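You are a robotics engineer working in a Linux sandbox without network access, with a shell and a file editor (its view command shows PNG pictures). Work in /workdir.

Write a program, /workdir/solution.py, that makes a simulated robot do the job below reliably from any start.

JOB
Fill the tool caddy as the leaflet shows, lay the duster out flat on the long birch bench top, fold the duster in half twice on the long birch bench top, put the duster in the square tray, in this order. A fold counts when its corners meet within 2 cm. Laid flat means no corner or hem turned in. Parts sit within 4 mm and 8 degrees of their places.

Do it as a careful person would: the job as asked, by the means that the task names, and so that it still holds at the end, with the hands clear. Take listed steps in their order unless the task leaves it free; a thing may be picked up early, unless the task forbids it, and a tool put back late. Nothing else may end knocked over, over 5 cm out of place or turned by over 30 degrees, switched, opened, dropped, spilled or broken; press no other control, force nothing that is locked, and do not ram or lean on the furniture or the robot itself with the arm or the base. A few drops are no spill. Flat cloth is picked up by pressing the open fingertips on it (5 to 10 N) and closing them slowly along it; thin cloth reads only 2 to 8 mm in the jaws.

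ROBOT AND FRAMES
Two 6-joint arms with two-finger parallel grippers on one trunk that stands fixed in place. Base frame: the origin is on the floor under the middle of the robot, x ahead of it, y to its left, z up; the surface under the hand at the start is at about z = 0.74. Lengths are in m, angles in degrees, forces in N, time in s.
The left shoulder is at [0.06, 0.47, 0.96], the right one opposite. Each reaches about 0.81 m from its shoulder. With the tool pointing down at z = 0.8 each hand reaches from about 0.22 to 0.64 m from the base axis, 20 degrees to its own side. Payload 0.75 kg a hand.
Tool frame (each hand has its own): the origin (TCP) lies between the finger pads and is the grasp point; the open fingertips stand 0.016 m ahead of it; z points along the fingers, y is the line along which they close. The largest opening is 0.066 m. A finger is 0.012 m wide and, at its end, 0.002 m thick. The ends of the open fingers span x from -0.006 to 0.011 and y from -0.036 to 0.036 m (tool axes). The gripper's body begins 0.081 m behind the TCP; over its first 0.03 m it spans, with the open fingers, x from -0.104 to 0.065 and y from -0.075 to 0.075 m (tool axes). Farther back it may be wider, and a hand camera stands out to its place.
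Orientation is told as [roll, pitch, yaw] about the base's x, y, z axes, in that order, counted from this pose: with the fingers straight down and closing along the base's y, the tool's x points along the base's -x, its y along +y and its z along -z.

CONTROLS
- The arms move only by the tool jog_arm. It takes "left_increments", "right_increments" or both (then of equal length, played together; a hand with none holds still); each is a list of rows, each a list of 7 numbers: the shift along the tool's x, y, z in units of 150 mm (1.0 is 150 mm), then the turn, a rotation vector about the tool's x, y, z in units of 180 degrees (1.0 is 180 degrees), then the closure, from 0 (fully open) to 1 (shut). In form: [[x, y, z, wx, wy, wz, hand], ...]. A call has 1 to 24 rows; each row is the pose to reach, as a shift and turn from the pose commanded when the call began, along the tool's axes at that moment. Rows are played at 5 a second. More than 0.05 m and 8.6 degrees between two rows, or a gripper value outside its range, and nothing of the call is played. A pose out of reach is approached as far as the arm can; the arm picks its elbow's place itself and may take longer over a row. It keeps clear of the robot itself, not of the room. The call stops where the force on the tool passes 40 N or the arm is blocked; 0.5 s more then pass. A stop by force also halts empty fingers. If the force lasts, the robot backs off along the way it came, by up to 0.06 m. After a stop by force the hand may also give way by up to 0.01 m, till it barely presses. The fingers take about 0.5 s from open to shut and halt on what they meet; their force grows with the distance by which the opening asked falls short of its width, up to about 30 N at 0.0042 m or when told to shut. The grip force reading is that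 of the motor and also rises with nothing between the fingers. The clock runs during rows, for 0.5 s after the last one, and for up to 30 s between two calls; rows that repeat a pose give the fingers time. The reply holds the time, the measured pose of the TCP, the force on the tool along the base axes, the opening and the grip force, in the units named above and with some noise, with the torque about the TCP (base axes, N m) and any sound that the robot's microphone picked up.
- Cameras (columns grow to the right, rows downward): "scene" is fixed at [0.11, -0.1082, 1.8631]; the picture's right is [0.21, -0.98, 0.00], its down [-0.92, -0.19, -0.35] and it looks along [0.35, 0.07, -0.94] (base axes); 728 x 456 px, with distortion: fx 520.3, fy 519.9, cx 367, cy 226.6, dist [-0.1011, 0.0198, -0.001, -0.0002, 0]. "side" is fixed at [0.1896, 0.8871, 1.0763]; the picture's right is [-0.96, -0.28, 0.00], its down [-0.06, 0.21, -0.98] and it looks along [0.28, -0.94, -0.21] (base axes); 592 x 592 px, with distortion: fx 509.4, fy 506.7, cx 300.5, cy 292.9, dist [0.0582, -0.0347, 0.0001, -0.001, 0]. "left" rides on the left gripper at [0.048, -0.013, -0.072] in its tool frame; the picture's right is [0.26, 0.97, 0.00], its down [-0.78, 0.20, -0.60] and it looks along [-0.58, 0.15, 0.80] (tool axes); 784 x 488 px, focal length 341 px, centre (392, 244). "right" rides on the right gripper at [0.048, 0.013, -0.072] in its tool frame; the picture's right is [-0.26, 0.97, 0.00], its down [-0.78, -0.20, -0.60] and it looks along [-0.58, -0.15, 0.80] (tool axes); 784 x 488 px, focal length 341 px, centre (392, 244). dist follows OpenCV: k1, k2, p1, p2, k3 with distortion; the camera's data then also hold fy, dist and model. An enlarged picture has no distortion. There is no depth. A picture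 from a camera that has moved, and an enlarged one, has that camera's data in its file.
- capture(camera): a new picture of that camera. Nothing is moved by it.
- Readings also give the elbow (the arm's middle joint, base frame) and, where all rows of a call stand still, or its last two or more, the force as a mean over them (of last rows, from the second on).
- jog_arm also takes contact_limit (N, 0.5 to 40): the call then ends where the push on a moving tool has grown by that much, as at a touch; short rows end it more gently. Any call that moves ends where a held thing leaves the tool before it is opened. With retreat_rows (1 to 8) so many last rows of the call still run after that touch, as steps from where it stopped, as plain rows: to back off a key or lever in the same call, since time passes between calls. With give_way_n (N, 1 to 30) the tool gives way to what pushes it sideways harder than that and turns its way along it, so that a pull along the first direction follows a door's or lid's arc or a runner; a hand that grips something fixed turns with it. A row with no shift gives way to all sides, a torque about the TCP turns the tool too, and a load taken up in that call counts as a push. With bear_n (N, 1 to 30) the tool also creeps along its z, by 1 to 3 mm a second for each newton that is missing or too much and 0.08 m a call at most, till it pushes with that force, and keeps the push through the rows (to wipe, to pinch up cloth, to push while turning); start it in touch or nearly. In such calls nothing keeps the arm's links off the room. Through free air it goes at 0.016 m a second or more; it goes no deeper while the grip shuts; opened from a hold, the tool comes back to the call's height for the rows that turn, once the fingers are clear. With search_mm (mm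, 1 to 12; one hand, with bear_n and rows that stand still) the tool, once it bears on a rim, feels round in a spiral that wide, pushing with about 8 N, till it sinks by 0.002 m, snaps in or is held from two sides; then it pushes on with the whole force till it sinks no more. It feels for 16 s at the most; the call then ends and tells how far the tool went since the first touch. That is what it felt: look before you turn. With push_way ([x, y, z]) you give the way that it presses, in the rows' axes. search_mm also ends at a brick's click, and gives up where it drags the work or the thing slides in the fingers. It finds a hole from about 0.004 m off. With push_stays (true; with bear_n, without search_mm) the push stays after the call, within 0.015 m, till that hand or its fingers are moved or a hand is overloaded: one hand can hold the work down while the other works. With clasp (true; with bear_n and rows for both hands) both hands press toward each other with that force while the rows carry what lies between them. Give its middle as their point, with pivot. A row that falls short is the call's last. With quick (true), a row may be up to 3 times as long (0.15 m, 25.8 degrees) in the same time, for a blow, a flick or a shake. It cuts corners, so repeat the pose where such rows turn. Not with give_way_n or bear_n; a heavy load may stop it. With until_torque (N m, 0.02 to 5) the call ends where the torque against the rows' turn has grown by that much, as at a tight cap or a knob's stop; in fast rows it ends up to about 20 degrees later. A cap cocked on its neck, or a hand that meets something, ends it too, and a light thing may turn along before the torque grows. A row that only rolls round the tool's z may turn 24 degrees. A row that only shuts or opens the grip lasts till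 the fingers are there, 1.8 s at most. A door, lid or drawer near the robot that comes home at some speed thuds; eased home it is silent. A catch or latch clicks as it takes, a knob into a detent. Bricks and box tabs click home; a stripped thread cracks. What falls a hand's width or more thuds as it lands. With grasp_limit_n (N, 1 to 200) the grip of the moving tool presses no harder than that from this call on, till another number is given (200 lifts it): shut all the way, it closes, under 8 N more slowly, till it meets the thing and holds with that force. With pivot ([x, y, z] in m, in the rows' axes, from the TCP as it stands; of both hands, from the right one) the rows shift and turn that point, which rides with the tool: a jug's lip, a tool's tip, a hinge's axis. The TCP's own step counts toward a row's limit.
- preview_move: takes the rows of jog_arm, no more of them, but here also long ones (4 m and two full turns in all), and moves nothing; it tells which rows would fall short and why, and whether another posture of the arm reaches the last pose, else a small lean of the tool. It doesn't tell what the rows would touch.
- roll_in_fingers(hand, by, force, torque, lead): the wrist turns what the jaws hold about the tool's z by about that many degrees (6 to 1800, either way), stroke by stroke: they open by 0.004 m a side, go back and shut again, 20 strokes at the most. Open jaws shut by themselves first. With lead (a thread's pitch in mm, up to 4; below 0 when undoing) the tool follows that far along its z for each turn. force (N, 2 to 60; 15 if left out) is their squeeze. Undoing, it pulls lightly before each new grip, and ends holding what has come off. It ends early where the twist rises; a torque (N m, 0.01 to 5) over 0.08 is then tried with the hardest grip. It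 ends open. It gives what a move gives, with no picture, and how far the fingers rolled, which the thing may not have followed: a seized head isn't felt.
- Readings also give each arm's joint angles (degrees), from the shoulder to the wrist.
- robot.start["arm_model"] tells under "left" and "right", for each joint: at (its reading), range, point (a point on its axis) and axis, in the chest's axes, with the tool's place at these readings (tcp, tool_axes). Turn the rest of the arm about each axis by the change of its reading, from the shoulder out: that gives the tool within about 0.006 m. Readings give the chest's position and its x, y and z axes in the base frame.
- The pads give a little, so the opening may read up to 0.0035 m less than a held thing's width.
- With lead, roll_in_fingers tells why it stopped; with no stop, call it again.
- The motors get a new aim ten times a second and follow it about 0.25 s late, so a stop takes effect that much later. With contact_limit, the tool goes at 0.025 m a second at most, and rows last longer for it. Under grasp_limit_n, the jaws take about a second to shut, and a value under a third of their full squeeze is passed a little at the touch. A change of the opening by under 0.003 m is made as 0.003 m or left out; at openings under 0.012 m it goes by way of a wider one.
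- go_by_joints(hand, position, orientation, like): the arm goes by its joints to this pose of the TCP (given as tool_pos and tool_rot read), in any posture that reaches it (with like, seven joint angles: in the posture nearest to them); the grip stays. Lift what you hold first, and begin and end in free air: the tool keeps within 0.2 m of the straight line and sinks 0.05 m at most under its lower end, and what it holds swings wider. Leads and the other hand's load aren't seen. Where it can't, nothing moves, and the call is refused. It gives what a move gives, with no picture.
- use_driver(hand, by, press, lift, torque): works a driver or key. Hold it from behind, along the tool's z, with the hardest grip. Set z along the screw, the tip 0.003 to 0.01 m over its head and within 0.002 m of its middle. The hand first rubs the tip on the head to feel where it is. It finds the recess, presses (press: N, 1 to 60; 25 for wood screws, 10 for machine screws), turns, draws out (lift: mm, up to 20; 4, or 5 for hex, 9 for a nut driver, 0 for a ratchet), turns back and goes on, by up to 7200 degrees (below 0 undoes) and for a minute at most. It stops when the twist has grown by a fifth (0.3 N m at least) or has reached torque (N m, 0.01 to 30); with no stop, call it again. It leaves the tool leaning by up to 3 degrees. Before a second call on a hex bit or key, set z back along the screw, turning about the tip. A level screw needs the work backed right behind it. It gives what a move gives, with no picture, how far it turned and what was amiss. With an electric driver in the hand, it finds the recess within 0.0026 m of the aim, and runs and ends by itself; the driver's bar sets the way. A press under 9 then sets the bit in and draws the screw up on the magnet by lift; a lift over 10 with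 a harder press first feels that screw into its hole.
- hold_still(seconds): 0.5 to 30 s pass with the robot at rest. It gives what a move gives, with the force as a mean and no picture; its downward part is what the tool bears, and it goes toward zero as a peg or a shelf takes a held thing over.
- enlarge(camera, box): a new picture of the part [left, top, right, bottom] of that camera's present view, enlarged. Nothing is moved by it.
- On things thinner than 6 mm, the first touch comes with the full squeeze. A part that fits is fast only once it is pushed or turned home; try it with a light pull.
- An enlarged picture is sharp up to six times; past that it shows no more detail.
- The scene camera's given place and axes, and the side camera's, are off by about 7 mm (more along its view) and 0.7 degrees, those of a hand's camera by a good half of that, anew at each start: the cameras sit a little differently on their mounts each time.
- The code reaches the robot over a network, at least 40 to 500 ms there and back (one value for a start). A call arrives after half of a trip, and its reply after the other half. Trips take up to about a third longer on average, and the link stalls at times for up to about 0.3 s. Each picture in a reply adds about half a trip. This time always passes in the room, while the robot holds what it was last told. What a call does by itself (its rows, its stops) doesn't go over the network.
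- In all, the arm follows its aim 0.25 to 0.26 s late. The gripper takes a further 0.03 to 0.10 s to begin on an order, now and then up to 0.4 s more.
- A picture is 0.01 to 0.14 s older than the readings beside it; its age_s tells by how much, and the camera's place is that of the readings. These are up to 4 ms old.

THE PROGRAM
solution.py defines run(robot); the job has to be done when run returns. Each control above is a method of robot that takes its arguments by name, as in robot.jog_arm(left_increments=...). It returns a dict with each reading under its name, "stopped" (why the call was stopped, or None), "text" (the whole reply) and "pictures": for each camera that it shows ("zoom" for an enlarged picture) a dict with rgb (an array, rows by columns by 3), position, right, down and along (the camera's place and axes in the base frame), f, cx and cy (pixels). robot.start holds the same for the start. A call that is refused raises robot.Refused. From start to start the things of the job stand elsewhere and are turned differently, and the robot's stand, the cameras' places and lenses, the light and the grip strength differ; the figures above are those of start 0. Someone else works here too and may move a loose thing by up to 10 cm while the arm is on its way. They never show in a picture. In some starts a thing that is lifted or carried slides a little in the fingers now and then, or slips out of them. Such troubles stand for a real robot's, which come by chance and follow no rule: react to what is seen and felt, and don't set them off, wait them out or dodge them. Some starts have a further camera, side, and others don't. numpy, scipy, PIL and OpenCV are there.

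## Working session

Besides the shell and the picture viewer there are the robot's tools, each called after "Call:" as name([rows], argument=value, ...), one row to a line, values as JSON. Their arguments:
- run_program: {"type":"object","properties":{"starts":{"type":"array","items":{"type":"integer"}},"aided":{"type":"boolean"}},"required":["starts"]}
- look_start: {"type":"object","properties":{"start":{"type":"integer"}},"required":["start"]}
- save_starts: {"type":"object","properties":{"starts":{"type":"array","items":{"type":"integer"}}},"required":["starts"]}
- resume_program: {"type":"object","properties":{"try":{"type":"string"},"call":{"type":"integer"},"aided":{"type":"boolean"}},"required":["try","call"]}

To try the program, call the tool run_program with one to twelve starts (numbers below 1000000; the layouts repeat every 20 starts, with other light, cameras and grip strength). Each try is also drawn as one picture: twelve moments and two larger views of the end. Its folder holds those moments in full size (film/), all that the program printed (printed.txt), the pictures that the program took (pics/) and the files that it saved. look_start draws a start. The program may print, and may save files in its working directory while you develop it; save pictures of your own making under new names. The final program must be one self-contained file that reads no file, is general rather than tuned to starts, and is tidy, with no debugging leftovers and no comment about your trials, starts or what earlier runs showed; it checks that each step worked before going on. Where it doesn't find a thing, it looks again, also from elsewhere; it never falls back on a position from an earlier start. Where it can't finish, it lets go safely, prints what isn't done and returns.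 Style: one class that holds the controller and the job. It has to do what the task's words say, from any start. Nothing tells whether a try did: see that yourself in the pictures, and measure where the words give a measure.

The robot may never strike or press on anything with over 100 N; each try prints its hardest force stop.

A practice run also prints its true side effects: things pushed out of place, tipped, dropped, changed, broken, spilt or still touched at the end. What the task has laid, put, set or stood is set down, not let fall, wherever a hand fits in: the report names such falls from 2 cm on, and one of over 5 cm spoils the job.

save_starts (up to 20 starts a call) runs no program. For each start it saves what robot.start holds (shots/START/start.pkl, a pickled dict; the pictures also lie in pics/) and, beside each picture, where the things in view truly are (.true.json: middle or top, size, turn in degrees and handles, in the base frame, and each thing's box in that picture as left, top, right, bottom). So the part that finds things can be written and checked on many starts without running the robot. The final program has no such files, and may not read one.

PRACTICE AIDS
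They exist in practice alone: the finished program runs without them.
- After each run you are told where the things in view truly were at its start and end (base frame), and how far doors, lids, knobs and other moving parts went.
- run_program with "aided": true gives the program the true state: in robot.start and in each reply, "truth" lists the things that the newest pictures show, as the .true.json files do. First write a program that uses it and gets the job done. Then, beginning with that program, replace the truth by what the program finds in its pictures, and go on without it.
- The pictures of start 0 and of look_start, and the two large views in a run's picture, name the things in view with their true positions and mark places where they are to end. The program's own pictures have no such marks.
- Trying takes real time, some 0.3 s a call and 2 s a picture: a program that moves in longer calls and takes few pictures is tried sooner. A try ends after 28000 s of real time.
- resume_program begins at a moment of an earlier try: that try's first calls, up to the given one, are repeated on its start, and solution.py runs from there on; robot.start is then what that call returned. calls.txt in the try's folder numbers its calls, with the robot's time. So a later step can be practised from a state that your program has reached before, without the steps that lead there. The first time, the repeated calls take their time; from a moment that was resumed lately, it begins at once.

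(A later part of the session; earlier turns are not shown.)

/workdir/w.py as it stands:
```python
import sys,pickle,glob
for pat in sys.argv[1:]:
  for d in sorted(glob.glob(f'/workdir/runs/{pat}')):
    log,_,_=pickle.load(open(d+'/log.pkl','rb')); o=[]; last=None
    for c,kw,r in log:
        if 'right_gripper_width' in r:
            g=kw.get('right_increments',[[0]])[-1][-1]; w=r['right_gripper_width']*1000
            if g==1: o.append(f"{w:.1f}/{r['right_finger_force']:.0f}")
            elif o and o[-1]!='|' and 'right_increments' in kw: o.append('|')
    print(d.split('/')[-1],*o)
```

View /workdir/v/a.png

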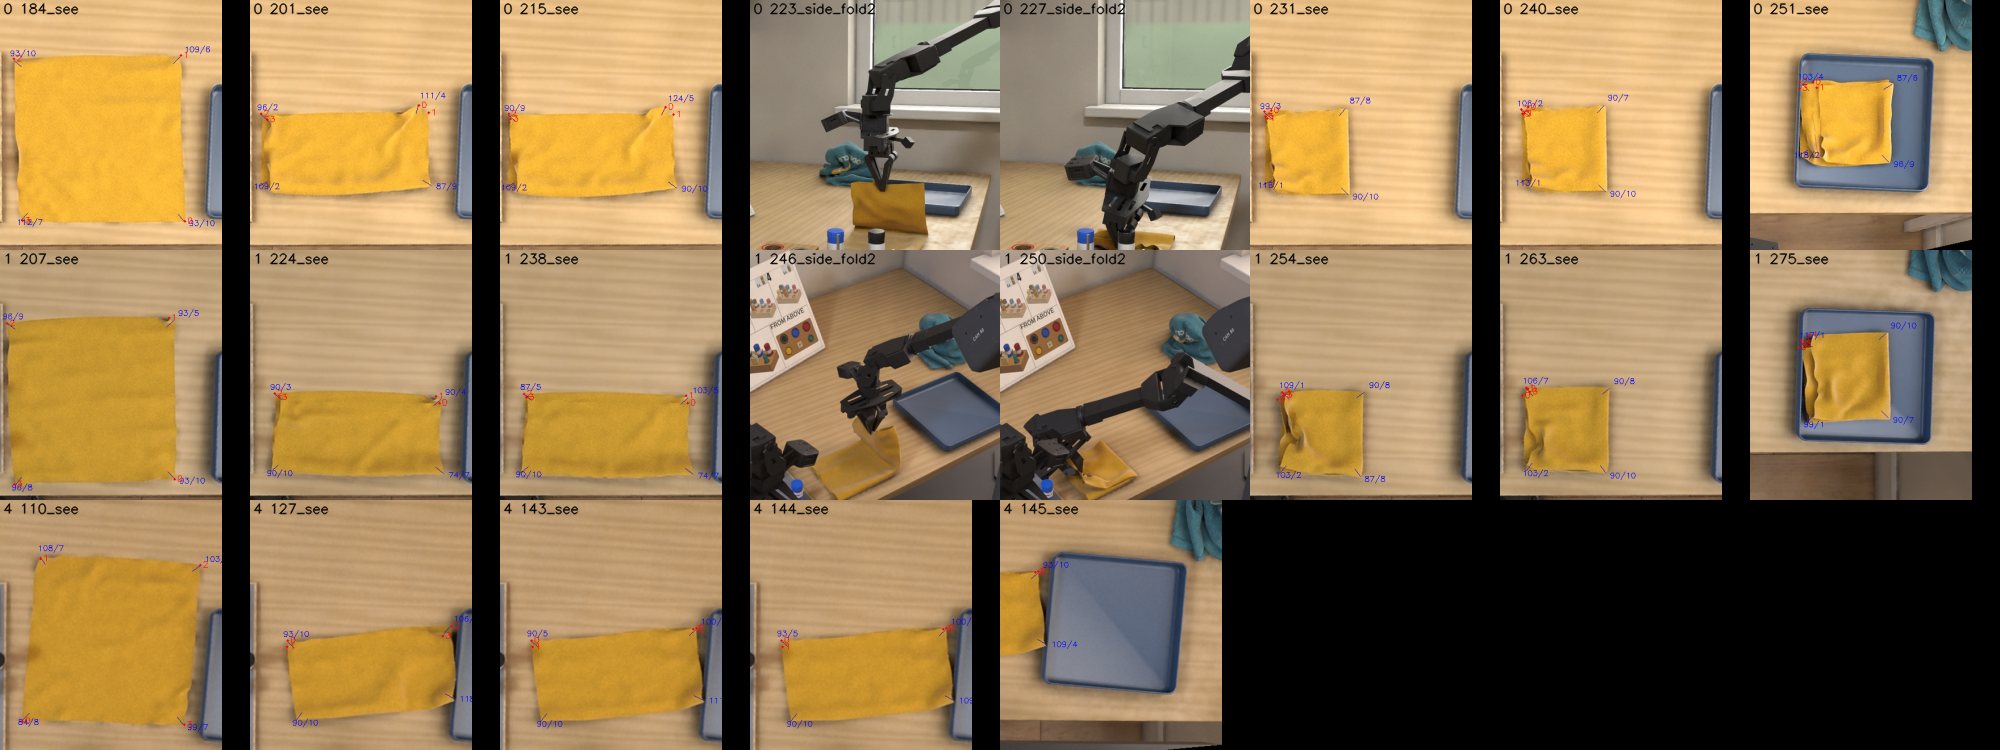

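```bash
cd /workdir && python w.py 045* 046*; sed -n '/def gripper/,/def plan/p' parts/40_caddy.py | head -60; sed -n '/def find_tray/,$p' parts/20_camera.py | head -30
```

```text
045_start0 1.6/30 1.6/30 1.6/30 1.6/30 1.6/30 1.6/30 | 2.0/31 1.8/30 1.8/30 1.8/30 1.8/30 1.8/30 1.8/30 | 7.2/23 6.4/23 6.2/23 6.2/24 |
046_start1 2.4/22 1.8/22 1.8/23 1.8/22 1.8/22 1.8/22 | 3.5/22 3.3/22 3.3/22 3.3/22 3.1/22 3.1/22 3.1/22 | 10.6/21 9.7/18 9.5/18 9.5/18 |
    def gripper(self, width):
        """Points on the outside of the gripper, in the tool's frame."""
        fingers = [(x, side * (width / 2 + out), FINGERTIP - back)
                   for back in np.linspace(0, 0.07, 9) for side in (-1, 1)
                   for x in np.linspace(-0.004 - 0.35 * back, 0.007 + 0.3 * back, 3)
                   for out in (0, 0.001 + 0.36 * back)]
        rail = product((-0.024, 0.034), np.linspace(-0.08, 0.08, 9), (-0.068, -0.1))
        camera = product((0.04, 0.07), (-0.027, 0, 0.027), (-0.066, -0.098))
        motor = product((-0.12, -0.09, -0.06), (-0.025, 0, 0.025), (-0.09, -0.14))
        wrist = [0.055 * spoke - back * UP for spoke in circle(8) for back in (0.15, 0.24)]
        return np.array([*fingers, *rail, *camera, *motor, *wrist])

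    def clearance(self, points, name=None):
        """How far sets of points stay from all that stands on the bench but the named part."""
        caddy, board, tray = (carry(np.linalg.inv(pose), points) for pose in (self.caddy, self.board, self.tray))
        heights = points[..., 2]
        gaps = [np.maximum((np.abs(caddy[..., :2]) - CADDY[:2] / 2).max(-1), heights - CADDY_TOP + 0.003),
                np.maximum((np.abs(board[..., :2]) - BOARD[:2] / 2).max(-1), heights - BOARD_TOP + 0.003),
                np.maximum(np.abs(np.abs(tray[..., :2]).max(-1) - 0.111) - 0.005, heights - BENCH - TRAY[2]),
                heights - BENCH + 0.012, 0.165 - caddy[..., 0],
                np.maximum(points[..., 0] - STAND[0], heights - STAND[1])]
        for other, pose in self.parts.items():
            for height, radius, material in PARTS[other] * (other != name):
                middle = carry(pose, height * UP)
                gaps.append(np.maximum(
                    length(points[..., :2] - middle[:2]) - radius * (1.3 if material == "cream" else 1),
                    points[..., 2] - middle[2] - radius * length(pose[2, :2])))
        return np.min(gaps, axis=(0, -1))

    def best_stance(self, hand, name, poses, width):
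        """Of some tool poses, the one that is most easily reached from above, and its cost."""
        easy = [(min(self.slack(hand, pose, shifted(pose, 0.07 * UP)), 0.25), pose) for pose in poses]
        easy = [(slack, pose) for slack, pose in easy if slack > 0.0]
        if not easy:
            return np.inf, None
        points = self.gripper(width)
        room = self.clearance(np.array([carry(pose, points) for _, pose in easy]), name)
        costs = [np.inf if gap < 0.001 else 4 * max(0.0, 1 - gap / 0.014) ** 2 + 2 * (1 - slack / 0.25) ** 2
                 + 0.1 * self.inverse(hand, pose)[5] ** 2 for gap, (slack, pose) in zip(room, easy)]
        return min(costs), easy[np.argmin(costs)][1]

    def plan_transfer(self, name, goals, leans):
    def find_tray(self):
        low, high = (0.15, -0.85), (0.75, self.board[1, 3] - 0.15)
        for _ in range(3):
            self.tray = self.find_rectangle(self.look_down(low, high), low, high, TRAY, BENCH + 0.02,
                                            np.arange(-45, 45, 1.5) * DEGREE)
            if self.tray is not None:
                return
        raise RuntimeError("the tray was not found")

    def viewpoint(self, hand, target, axes, distance):
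        """The tool pose with these axes from which its camera sees a target above the fingers."""
        sight = unit(np.array([-0.27, -0.12 * SIDE[hand], 0.95]))
        return frame(target - axes @ (distance * sight + HAND_CAMERA), axes)

    def calibration_poses(self, hand, count):
        """Poses that see the caddy steeply from within reach and differ as much as they can."""
        middle = self.caddy[:3, 3]
        poses = [self.viewpoint(hand, middle, pointing(*DEGREE * np.array(angles)), distance)
                 for *angles, distance in product(SIDE[hand] * np.arange(-40, 121, 20),
                                                  range(-9, 45, 6), (-18, 0, 18), (0.21, 0.25, 0.3))]
        poses = [pose for pose in poses if pose[2, 3] > 0.895 and self.slack(hand, pose) > 0.03
                 and carry(pose, (-0.12, 0, -0.11))[0] < middle[0] + 0.16]
        slants = np.arccos([unit(carry(pose, HAND_CAMERA) - middle)[2] for pose in poses])
        poses = [pose for pose, slant in zip(poses, slants)
                 if slant < max(40 * DEGREE, slants.min() + 14 * DEGREE)]
        joints = np.array([self.inverse(hand, pose) for pose in poses]) * [2, 2, 1, 2, 2, 0.7]
        chosen = [length(joints - joints.mean(0)).argmin()]
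        while len(chosen) < min(count, len(poses)):
            chosen.append(length(joints[:, None] - joints[chosen]).min(1).argmax())
        chosen[1:7] = sorted(chosen[1:7], key=lambda index: joints[index, 5])
```

```bash
cd /workdir && ls && wc -l parts/*.py && cat parts/00_head.py parts/10_motion.py
```

```text
an1.py
an2.py
an3.py
brief.py
build.py
cl.py
dev
fl.py
grid.py
jl.py
mont.py
parts
pics
pnp.pkl
rows.py
runs
shots
solution.py
start0
strip.py
t1.py
t2.py
t3.py
t4.py
t5.py
t6.py
t7.py
t8.py
t9.py
tile.py
tips.py
v
w.py
  224 parts/00_head.py
  273 parts/10_motion.py
  246 parts/20_camera.py
  105 parts/30_parts.py
  186 parts/40_caddy.py
  302 parts/50_cloth_moves.py
  140 parts/60_flatten.py
   85 parts/70_fold.py
 1561 total
"""Fill the tool caddy, then flatten the duster, fold it twice and put it in the tray.

Lengths are in metres, angles in radians unless a name says otherwise, and poses are
4 x 4 matrices in the base frame.
"""
from collections import namedtuple
from itertools import permutations, product
from types import SimpleNamespace as Record

import cv2
import numpy as np
from scipy import ndimage
from scipy.optimize import least_squares
from scipy.spatial.transform import Rotation

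# The robot.
HANDS = ("left", "right")
SIDE = {"left": -1.0, "right": 1.0}
DEGREE = np.pi / 180
UP = np.array([0.0, 0.0, 1.0])
FINGERS_DOWN = np.diag([-1.0, 1.0, -1.0])
FLANGE = np.array([[0.0, 0.0, 1.0], [0.0, 1.0, 0.0], [-1.0, 0.0, 0.0]])
JOINT_LOW = DEGREE * np.array([-165, -95, 34, -100, 20, -168])
JOINT_HIGH = DEGREE * np.array([165, 64, 165, 100, 120, 168])
JOINT_PLAY = DEGREE * np.array([[-0.3, -0.75, -0.4, -0.14, -0.14, -0.14],
                                [0.3, 0.5, 0.3, 0.14, 0.14, 0.14]])
JOINT_GIVE = 0.42 * DEGREE
PARKED = DEGREE * np.array([80, -20, 115, 0, 85, 0])
STAND = (0.2, 0.85)
REACH = 0.768
FULL_OPENING = 0.066
FINGERTIP = 0.016
HAND_CAMERA = np.array([0.048, 0.0, -0.072])

# The bench and the things on it.
BENCH = 0.74
BOARD = np.array([0.30, 0.25, 0.009])
CADDY = np.array([0.092, 0.172, 0.034])
BOARD_TOP = BENCH + BOARD[2]
CADDY_TOP = BOARD_TOP + CADDY[2]
TRAY = np.array([0.23, 0.23, 0.025])
WOOD = np.array([0.28, -0.42])
GREY = np.array([-0.03, 0.05])
# The caddy's holes as the leaflet shows them from above, and the coloured rings round them.
HOLES = {
    "red tube": (0.023, -0.056), "blue tube": (0.023, 0.0), "black tube": (0.023, 0.056),
    "yellow tube": (-0.023, 0.056), "dropper": (-0.023, 0.0), "punch": (-0.023, -0.056),
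}
RINGS = {
    "red tube": (0.01685, (0.90, 0.46)), "blue tube": (0.01685, (-0.96, 1.13)),
    "black tube": (0.01685, (-0.27, 0.46)), "yellow tube": (0.01685, (-0.07, -0.77)),
    "punch": (0.01285, (-1.04, 0.31)),
}
# The parts, in the leaflet's order. Each is a profile of (height, half width, material up to there).
PARTS = {colour + " tube": [(0, 0.012, colour), (0.001, 0.013, colour), (0.032, 0.013, colour),
                            (0.049, 0.013, "white"), (0.067, 0.0133, colour), (0.068, 0.0124, colour),
                            (0.068, 0, colour)] for colour in ("red", "blue", "black", "yellow")}
PARTS["dropper"] = [(0, 0.0105, "cream"), (0.0015, 0.012, "cream"), (0.0505, 0.012, "cream"),
                    (0.052, 0.0105, "cream"), (0.052, 0.0075, "cream"), (0.0615, 0.0075, "white"),
                    (0.066, 0.0032, "white"), (0.08, 0.0016, "white"), (0.08, 0, "white")]
PARTS["punch"] = [(0, 0.0078, "teal"), (0.0012, 0.009, "teal"), (0.0505, 0.009, "teal"),
                  (0.0595, 0.004, "teal"), (0.0595, 0.002, "teal"), (0.084, 0.002, "steel"),
                  (0.084, 0, "steel")]
# Materials: their tint, how pale it may look, and the range of their brightness (see shades).
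MATERIALS = {
    "red": (1.15, 0.05, 0.4, 3.8, 5.2), "blue": (-0.68, 0.72, 0.5, 4.0, 5.3),
    "yellow": (0.22, -1.22, 0.55, 4.0, 5.3), "teal": (-0.82, -0.03, 0.5, 4.0, 5.1),
    "black": (0.02, 0.01, 0, 3.0, 4.2), "white": (0.02, -0.04, 0, 5.15, 6.0),
    "cream": (0.09, -0.34, 0.85, 4.6, 5.5), "steel": (0.01, -0.04, 0, 4.2, 5.1),
}
HOLE_DEPTH = 0.024
GRIP_HEIGHT = 0.05
DUSTER = 0.30
CORNERS = np.array([(-1, 1, 0), (-1, -1, 0), (1, -1, 0), (1, 1, 0)])

# A place to pinch cloth: the opening, the degrees that the pleat may be off, how sure it is to be a
# corner, the slope by which the fingertip on that side is to stand lower than the other, and the way
# toward the fingertip that is to stand still while the jaws close.
Grip = namedtuple("Grip", "point width leeway trust dip still", defaults=(0.0, np.zeros(3), np.zeros(3)))


def turn(vector):
    """The rotation matrix of a rotation vector."""
    return cv2.Rodrigues(np.array(vector, float))[0]


def turn_of(axes):
    """The rotation vector of a rotation matrix."""
    return Rotation.from_matrix(axes).as_rotvec()


def frame(position=(0, 0, 0), axes=np.eye(3)):
    pose = np.eye(4)
    pose[:3, :3], pose[:3, 3] = axes, position
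    return pose


def nudge(six):
    """The pose made of a shift and a rotation vector."""
    return frame(six[:3], turn(six[3:]))


def difference(start, end):
    """The shift and rotation vector from one pose to another, in the axes of the first."""
    step = np.linalg.inv(start) @ end
    return np.r_[step[:3, 3], turn_of(step[:3, :3])]


def carry(pose, points):
    return np.asarray(points) @ pose[:3, :3].T + pose[:3, 3]


def shifted(pose, shift):
    return frame(pose[:3, 3] + shift, pose[:3, :3])


def at_height(point, height):
    return np.array([point[0], point[1], height])


def pointing(yaw=0.0, lean=0.0, roll=0.0):
    """Tool axes with the fingers down, leaning toward the heading yaw."""
    return turn([0, 0, yaw]) @ turn([0, -lean, 0]) @ turn([roll, 0, 0]) @ FINGERS_DOWN


def length(vectors):
    return np.linalg.norm(vectors, axis=-1)


def unit(vectors):
    return vectors / np.maximum(length(vectors), 1e-12)[..., None]


def heading(vector):
    return np.arctan2(vector[1], vector[0])


def wrapped(angle):
    return (angle + np.pi) % (2 * np.pi) - np.pi


def spin(angle):
    return frame(axes=turn(angle * UP))


def circle(count):
    angles = np.arange(count) * 2 * np.pi / count
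    return np.c_[np.cos(angles), np.sin(angles), np.zeros(count)]


def shades(rgb, blur=0.7):
    """Per pixel: log red over green, log blue over green, and log brightness."""
    logs = np.log(cv2.GaussianBlur(rgb.astype(np.float32), (0, 0), blur) + 10)
    red, green, blue = cv2.split(logs)
    return cv2.merge([red - green, blue - green, (red + green + blue) / 3])


def likeness(colours, materials):
    """From 0 to 1, how well shades fit rows of the table of materials."""
    materials = np.asarray(materials)
    tint, bright = materials[..., :2], colours[..., 2]
    share = np.clip((colours[..., :2] * tint).sum(-1) / (tint ** 2).sum(-1), materials[..., 2], 1.15)
    hue = length(colours[..., :2] - share[..., None] * tint) / (0.11 + 0.08 * length(tint))
    light = (bright - np.clip(bright, materials[..., 3], materials[..., 4])) / 0.25
    return np.nan_to_num(np.exp(-(hue ** 2 + light ** 2) / 2))


def project(view, points, pose=None):
    """The pixels of points in a view, whose camera may be given another pose."""
    pose = view.pose if pose is None else pose
    local = (np.asarray(points) - pose[:3, 3]) @ pose[:3, :3]
    plane = local[..., :2] / np.maximum(local[..., 2:], 1e-3)
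    if view.bend is not None:
        square = np.minimum((plane ** 2).sum(-1, keepdims=True), 2.0)
        plane = plane * (1 + view.bend[0] * square + view.bend[1] * square ** 2)
    return plane * view.focal + view.centre


def sample(image, pixels):
    """The image's values at pixels, NaN outside it."""
    count = pixels.size // 2
    grid = np.resize(pixels.astype(np.float32), (count // 1000 + 1, 1000, 2))
    values = cv2.remap(image, grid, None, cv2.INTER_LINEAR, borderValue=(np.nan,) * 4)
    return values.reshape(-1, *image.shape[2:])[:count].reshape(pixels.shape[:-1] + image.shape[2:])


def ground(low, high, height, cell):
    """A grid of points on a level plane; rows go along x and columns along y."""
    x, y = np.meshgrid(np.arange(low[0], high[0], cell), np.arange(low[1], high[1], cell),
                       indexing="ij")
    return np.dstack([x, y, np.full_like(x, height)])


def annulus(inner, outer, cell):
    """A filter kernel that averages between two radii."""
    reach = int(0.026 / cell)
    radius = np.hypot(*np.mgrid[-reach:reach + 1, -reach:reach + 1]) * cell
    kernel = ((radius >= inner) & (radius <= outer)).astype(np.float32)
    return kernel / kernel.sum()


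def mesh(profile):
    """The facets of a part, and each facet's four borders, which run anticlockwise round it."""
    rims = [(0, 0, profile[0][2])]
    for height, radius, material in profile:
        pieces = 1 + int((height - rims[-1][0]) / 0.007)
        rims += [(*rim, material) for rim in np.linspace(rims[-1][:2], (height, radius), pieces + 1)[1:]]
    spokes = circle(24)
    square = np.minimum(1 / np.abs(spokes).max(1, keepdims=True), 1.34)
    corners = np.array([spokes * radius * (square if material == "cream" and radius > 0.01 else 1)
                        + height * UP for height, radius, material in rims])
    onward = np.roll(corners, -1, 1)
    starts = np.array([corners[:-1], onward[:-1], onward[1:], corners[1:]]).reshape(4, -1, 3)
    index = np.arange(starts.shape[1]).reshape(-1, 24)
    beyond = np.array([np.r_[index[:1], index[:-1]], np.roll(index, -1, 1),
                       np.r_[index[1:], index[-1:]], np.roll(index, 1, 1)]).ravel()
    middles, normals = starts.mean(0), np.cross(starts[2] - starts[0], starts[3] - starts[1])
    own = np.tile(index.ravel(), 4)
    materials = np.repeat([MATERIALS[material] for *_, material in rims[1:]], 24, 0)
    return Record(height=profile[-1][0], radius=profile[1][1], middles=middles, normals=normals,
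                  own=own, beyond=beyond, materials=materials[own],
                  differ=(materials[own] != materials[beyond]).any(1),
                  convex=((middles[beyond] - middles[own]) * normals[own]).sum(1) < 1e-12,
                  ends=np.stack([starts, np.roll(starts, -1, 0)], 2).reshape(-1, 2, 3))

class Job:
    """The arms' controller and the job. A step that cannot be done raises RuntimeError."""

    def __init__(self, robot):
        self.robot = robot
        self.state = robot.start
        self.links = {hand: self.measure_links(hand) for hand in HANDS}
        self.offsets = {hand: np.zeros(6) for hand in HANDS}
        self.lead = {hand: np.zeros(6) for hand in HANDS}
        self.closure = {hand: 0.0 for hand in HANDS}
        self.mounts = {camera: np.zeros(6) for camera in HANDS + ("scene",)}
        self.casts = {camera: np.zeros(3, np.float32) for camera in self.mounts}
        self.scene = None
        self.scene = self.view("scene", robot.start["pictures"]["scene"])
        self.sightings = []
        self.caddy = self.board = self.tray = self.origin = None
        self.parts = {}
        self.pleats, self.released, self.smoothed, self.misses = {}, [], [], 0
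        self.chance = np.random.default_rng(1)
        self.shapes = {name: mesh(profile) for name, profile in PARTS.items()}

    # ---- Kinematics ----

    def measure_links(self, hand):
        model = self.robot.start["arm_model"][hand]
        shoulder, elbow, wrist = np.array(model["point"])[[1, 3, 5]]
        upper = elbow - shoulder
        outward = upper @ turn([0, 0, SIDE[hand] * model["at"][0] * DEGREE])[:, 0]
        return Record(shoulder=shoulder + self.state["chest position"], upper=length(upper),
                      crook=np.arctan2(outward, upper[2]) - model["at"][1] * DEGREE,
                      fore=length(wrist - elbow), hand=length(model["tcp"] - wrist))

    def forward(self, hand, joints):
        """The tool's pose at six joint angles."""
        links, side = self.links[hand], SIDE[hand]
        waist = turn([0, 0, side * joints[0]])
        fore = waist @ turn([0, joints[1] + joints[2] - np.pi / 2, 0])
        axes = (fore @ turn([side * joints[3], 0, 0]) @ turn([0, joints[4], 0])
                @ turn([side * joints[5], 0, 0]) @ FLANGE)
        upper = waist @ turn([0, joints[1] + links.crook, 0]) @ UP
        return frame(links.shoulder + links.upper * upper + links.fore * fore[:, 0]
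                     + links.hand * axes[:, 2], axes)

    def inverse(self, hand, pose):
        """The joint angles for a tool pose; out of reach, the arm is stretched toward it."""
        links, side = self.links[hand], SIDE[hand]
        wrist = pose[:3, 3] - links.hand * pose[:3, 2] - links.shoulder
        cosine = (wrist @ wrist - links.upper ** 2 - links.fore ** 2) / (2 * links.upper * links.fore)
        bend = np.arccos(np.clip(cosine, -1, 1))
        raised = np.arctan2(length(wrist[:2]), wrist[2]) - np.arctan2(
            links.fore * np.sin(bend), links.upper + links.fore * np.cos(bend))
        fore = turn([0, 0, heading(wrist)]) @ turn([0, raised + bend - np.pi / 2, 0])
        rest = fore.T @ pose[:3, :3] @ FLANGE.T
        return np.array([side * heading(wrist), raised - links.crook, bend + links.crook,
                         side * np.arctan2(rest[1, 0], -rest[2, 0]),
                         np.arccos(np.clip(rest[0, 0], -1, 1)),
                         side * np.arctan2(rest[0, 1], rest[0, 2])])

    def slack(self, hand, *poses):
        """How far the joints stay from their limits at these poses; negative if out of reach."""
        joints = np.array([self.inverse(hand, pose) for pose in poses])
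        return min((joints - JOINT_LOW).min(), (JOINT_HIGH - joints).min())

    def read_joints(self, hand):
        angles = Rotation.from_euler("xyz", self.state[hand + "_tool_rot"], degrees=True)
        return self.inverse(hand, frame(self.state[hand + "_tool_pos"],
                                        angles.as_matrix() @ FINGERS_DOWN))

    def joints(self, hand):
        return self.read_joints(hand) + self.offsets[hand]

    def pose(self, hand):
        """Where the tool truly is, as far as the calibration tells."""
        return self.forward(hand, self.joints(hand))

    def opening(self, hand):
        return self.state[hand + "_gripper_width"]

    # ---- Motion ----

    def call(self, control, **arguments):
        reply = getattr(self.robot, control)(**arguments)
        if "left_tool_pos" in reply:
            self.state = reply
        return reply

    def play(self, courses, closures=None, **options):
        """Play rows of joint angles for one or both hands; tells why they were stopped, if so.

        Friction leaves each joint behind its command, so the command is kept ahead by that play.
        """
        courses = {hand: np.c_[course, np.broadcast_to((closures or self.closure)[hand], len(course))]
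                   for hand, course in courses.items()}
        while all(map(len, courses.values())):
            rows, aims = {}, {}
            for hand, course in self.subdivide(courses).items():
                last, lead, wanted = self.joints(hand), self.lead[hand], self.lead[hand]
                start = self.forward(hand, last + lead - self.offsets[hand])
                rows[hand + "_increments"], courses[hand] = [], course[24:]
                for joints, grip in zip(course[:24, :6], course[:24, 6]):
                    wanted = np.clip(wanted + 3 * (joints - last), np.minimum(wanted, JOINT_PLAY[0]),
                                     np.maximum(wanted, JOINT_PLAY[1]))
                    lead = lead + np.clip(wanted - lead, -0.7 * DEGREE, 0.7 * DEGREE)
                    step = difference(start, self.forward(hand, joints + lead - self.offsets[hand]))
                    rows[hand + "_increments"].append(
                        np.r_[step[:3] / 0.15, step[3:] / np.pi, grip].tolist())
                    last, aims[hand] = joints, (joints + lead, float(grip))
            stopped = self.call("jog_arm", **rows, **options)["stopped"]
            for hand, (aim, grip) in aims.items():
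                self.lead[hand] = np.clip(aim - self.joints(hand), *JOINT_PLAY) * (not stopped)
                self.lead[hand][1:3] = self.strain(hand)
                self.closure[hand] = grip
            if stopped:
                return stopped
        return None

    def subdivide(self, courses):
        """Put rows in between wherever a course would step farther than a row may."""
        courses = {hand: np.vstack([np.r_[self.joints(hand), course[0, 6]], course])
                   for hand, course in courses.items()}
        count = len(next(iter(courses.values())))
        pieces = [max(self.rows_needed(hand, np.linspace(*course[row:row + 2, :6], 3), 0.036, 6.4)
                      for hand, course in courses.items()) for row in range(count - 1)]
        times = [row + piece / many for row, many in enumerate(pieces) for piece in range(1, many + 1)]
        return {hand: np.array([np.interp(times, range(count), column) for column in course.T]).T
                for hand, course in courses.items()}

    def strain(self, hand):
        """How far the shoulder's and elbow's commands lead the joints, judged by the force."""
        links, joints = self.links[hand], self.joints(hand)
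        waist = turn([0, 0, SIDE[hand] * joints[0]])
        elbow = links.shoulder + links.upper * waist @ turn([0, joints[1] + links.crook, 0]) @ UP
        levers = carry(self.pose(hand), -links.hand * UP) - [links.shoulder, elbow]
        return -JOINT_GIVE * np.cross(levers, self.state[hand + "_wrist_force"]) @ waist[:, 1]

    def eased(self, hand, pose, pivot=0.0, margin=-0.04):
        """The pose, tilted outward about a point of the tool's axis until it is within reach."""
        point = carry(pose, pivot * UP)
        outward = unit(at_height(point - self.links[hand].shoulder, 0))
        best = (-np.inf, pose)
        for tilt in range(80):
            axes = turn(np.cross(outward, UP) * tilt * DEGREE) @ pose[:3, :3]
            tilted = frame(point - pivot * axes[:, 2], axes)
            slack = self.slack(hand, tilted)
            if slack > best[0]:
                best = (slack, tilted)
            if slack > margin:
                break
        if self.inverse(hand, best[1])[2] < JOINT_LOW[2] - 0.08:
            return self.eased(hand, shifted(pose, -0.01 * outward), pivot, margin)
        return best[1]

    def between(self, hand, start, end, fractions):
        """Joint rows along a straight line, turning the way that the wrist can follow."""
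        change = self.inverse(hand, end) - self.inverse(hand, start)
        spin = SIDE[hand] * (change[0] - change[5]) * UP
        tilt = turn_of(turn(-spin) @ end[:3, :3] @ start[:3, :3].T)
        margin = min(-0.04, self.slack(hand, start, end) - 0.01)
        poses = [frame(start[:3, 3] + part * (end[:3, 3] - start[:3, 3]),
                       turn(part * spin) @ turn(part * tilt) @ start[:3, :3]) for part in fractions]
        return [self.inverse(hand, self.eased(hand, pose, margin=margin)) for pose in poses]

    def rows_needed(self, hand, course, stride, degrees=5.5):
        poses = [self.forward(hand, joints) for joints in course]
        steps = np.array([difference(a, b) for a, b in zip(poses, poses[1:])])
        size = max(length(steps[:, :3]).max() / stride, length(steps[:, 3:]).max() / DEGREE / degrees)
        return max(1, int(np.ceil(size * len(steps) - 0.01)))

    def move(self, paths, stride=0.031, **options):
        """Take hands through their waypoints together, in straight lines."""
        paths = {hand: [self.pose(hand)] + list(np.reshape(path, (-1, 4, 4)))
                 for hand, path in paths.items()}
        courses = {hand: [] for hand in paths}
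        legs = len(next(iter(paths.values()))) - 1
        for leg in range(legs):
            ends = {hand: path[leg:leg + 2] for hand, path in paths.items()}
            count = max(self.rows_needed(hand, self.between(hand, *pair, np.linspace(0, 1, 7)), stride)
                        for hand, pair in ends.items())
            fractions = np.arange(1, count + 1) / count
            if leg == 0 and count > 2:
                fractions = np.r_[0.35 / count, fractions]
            if leg == legs - 1 and count > 1:
                fractions = np.r_[fractions[:-1], 1 - 0.3 / count, 1, 1]
            for hand, pair in ends.items():
                courses[hand] += self.between(hand, *pair, fractions)
        return self.play(courses, **options)

    def settle(self, goals, tolerance=0.003, tries=3):
        """Correct small misses until the hands rest at their goals; tells the miss that is left."""
        for left in range(tries, -1, -1):
            misses = {hand: difference(goal, self.pose(hand)) for hand, goal in goals.items()}
            misses = {hand: np.hypot(length(miss[:3]), 0.05 * length(miss[3:]))
                      for hand, miss in misses.items()}
            off = {hand: goals[hand] for hand in goals if misses[hand] > tolerance}
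            if not off or not left:
                return max(misses.values())
            self.move(off)

    def trim(self, hand, spot, target, tolerance=0.001, tries=5):
        """Swing the wrist, which has the least play, until a spot of the tool is over a target."""
        for _ in range(tries):
            pose = self.pose(hand)
            miss = at_height(target - carry(pose, spot), 0)
            if length(miss) < tolerance:
                return
            wrist = carry(pose, -self.links[hand].hand * UP)
            lever = carry(pose, spot) - wrist
            swing = turn(0.7 * np.cross(UP, miss) / lever[2])
            self.move({hand: frame(wrist + swing @ (pose[:3, 3] - wrist), swing @ pose[:3, :3])})

    def creep(self, hand, spot, shift):
        """Shift a spot of the tool a little; sideways by swinging the wrist, which has least play."""
        pose = self.pose(hand)
        point = carry(pose, spot)
        lever = point - carry(pose, -self.links[hand].hand * UP)
        swing = turn(np.cross(UP, shift) / min(lever[2], -0.15))
        axes = swing @ pose[:3, :3]
        step = difference(pose, frame(point + shift - axes @ spot, axes))
        count = 1 + int(length(shift) / 0.003)
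        return self.call("jog_arm", **{hand + "_increments": [
            [*map(float, np.r_[step[:3] / 0.15, step[3:] / np.pi] * row / count), self.closure[hand]]
            for row in range(1, count + 1)]})["stopped"]

    def lower(self, hand, spot, target, tolerance, gate=0.0):
        """Lower a spot of the tool to a target in small steps; tells how far above it that ended.

        The spot is kept over the target, and passes the height `gate` only once it is well so.
        It ends early where the arm no longer follows, which means a light touch.
        """
        lag, waits = 0.0, 0
        miss = target - carry(self.pose(hand), spot)
        for _ in range(30):
            height, aside = -miss[2], at_height(miss, 0)
            if height < 0.0015 or lag > (0.004 if self.strain(hand)[0] > 1.6 * DEGREE else 0.012):
                break
            down = min(np.clip(0.5 * abs(height - gate), 0.003, 0.012), height + 0.001)
            if height < gate - 0.003:
                aside *= length(aside) > 0.002
            elif height < gate + 0.006 and length(aside) > tolerance and waits < 5:
                down, waits = 0.0005, waits + 1
            if self.creep(hand, spot, 0.7 * aside - down * UP):
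                break
            miss = target - carry(self.pose(hand), spot)
            lag = max(0.0, lag + down - (height + miss[2]))
        self.lead[hand][1:3] = self.strain(hand)
        return -miss[2]

    def set_opening(self, hands, width, rows=2, **options):
        for_all = np.full(rows, 1 - width / FULL_OPENING)
        return self.play({hand: [self.joints(hand)] * rows for hand in hands},
                         {hand: for_all for hand in hands}, **options)

    def route(self, hand, goal, height):
        """Waypoints up to a safe height, across and down."""
        here = self.pose(hand)
        return [self.eased(hand, shifted(pose, UP * max(0, height - pose[2, 3])))
                for pose in (here, goal)] + [goal]

    def travel(self, goals, height=0.93, tolerance=0.004):
        """Bring hands to their goals over the top of everything on the bench."""
        stopped = self.move({hand: self.route(hand, goal, height) for hand, goal in goals.items()})
        if not stopped:
            self.settle(goals, tolerance)
        return stopped

    def park(self, *hands):
        """Take hands back over the robot's own stand, out of the scene camera's way."""
        goals = {hand: self.forward(hand, PARKED) for hand in hands}
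        goals = {hand: goal for hand, goal in goals.items()
                 if length(goal[:3, 3] - self.pose(hand)[:3, 3]) > 0.03}
        if goals:
            self.travel(goals, 0.97, 0.03)
```

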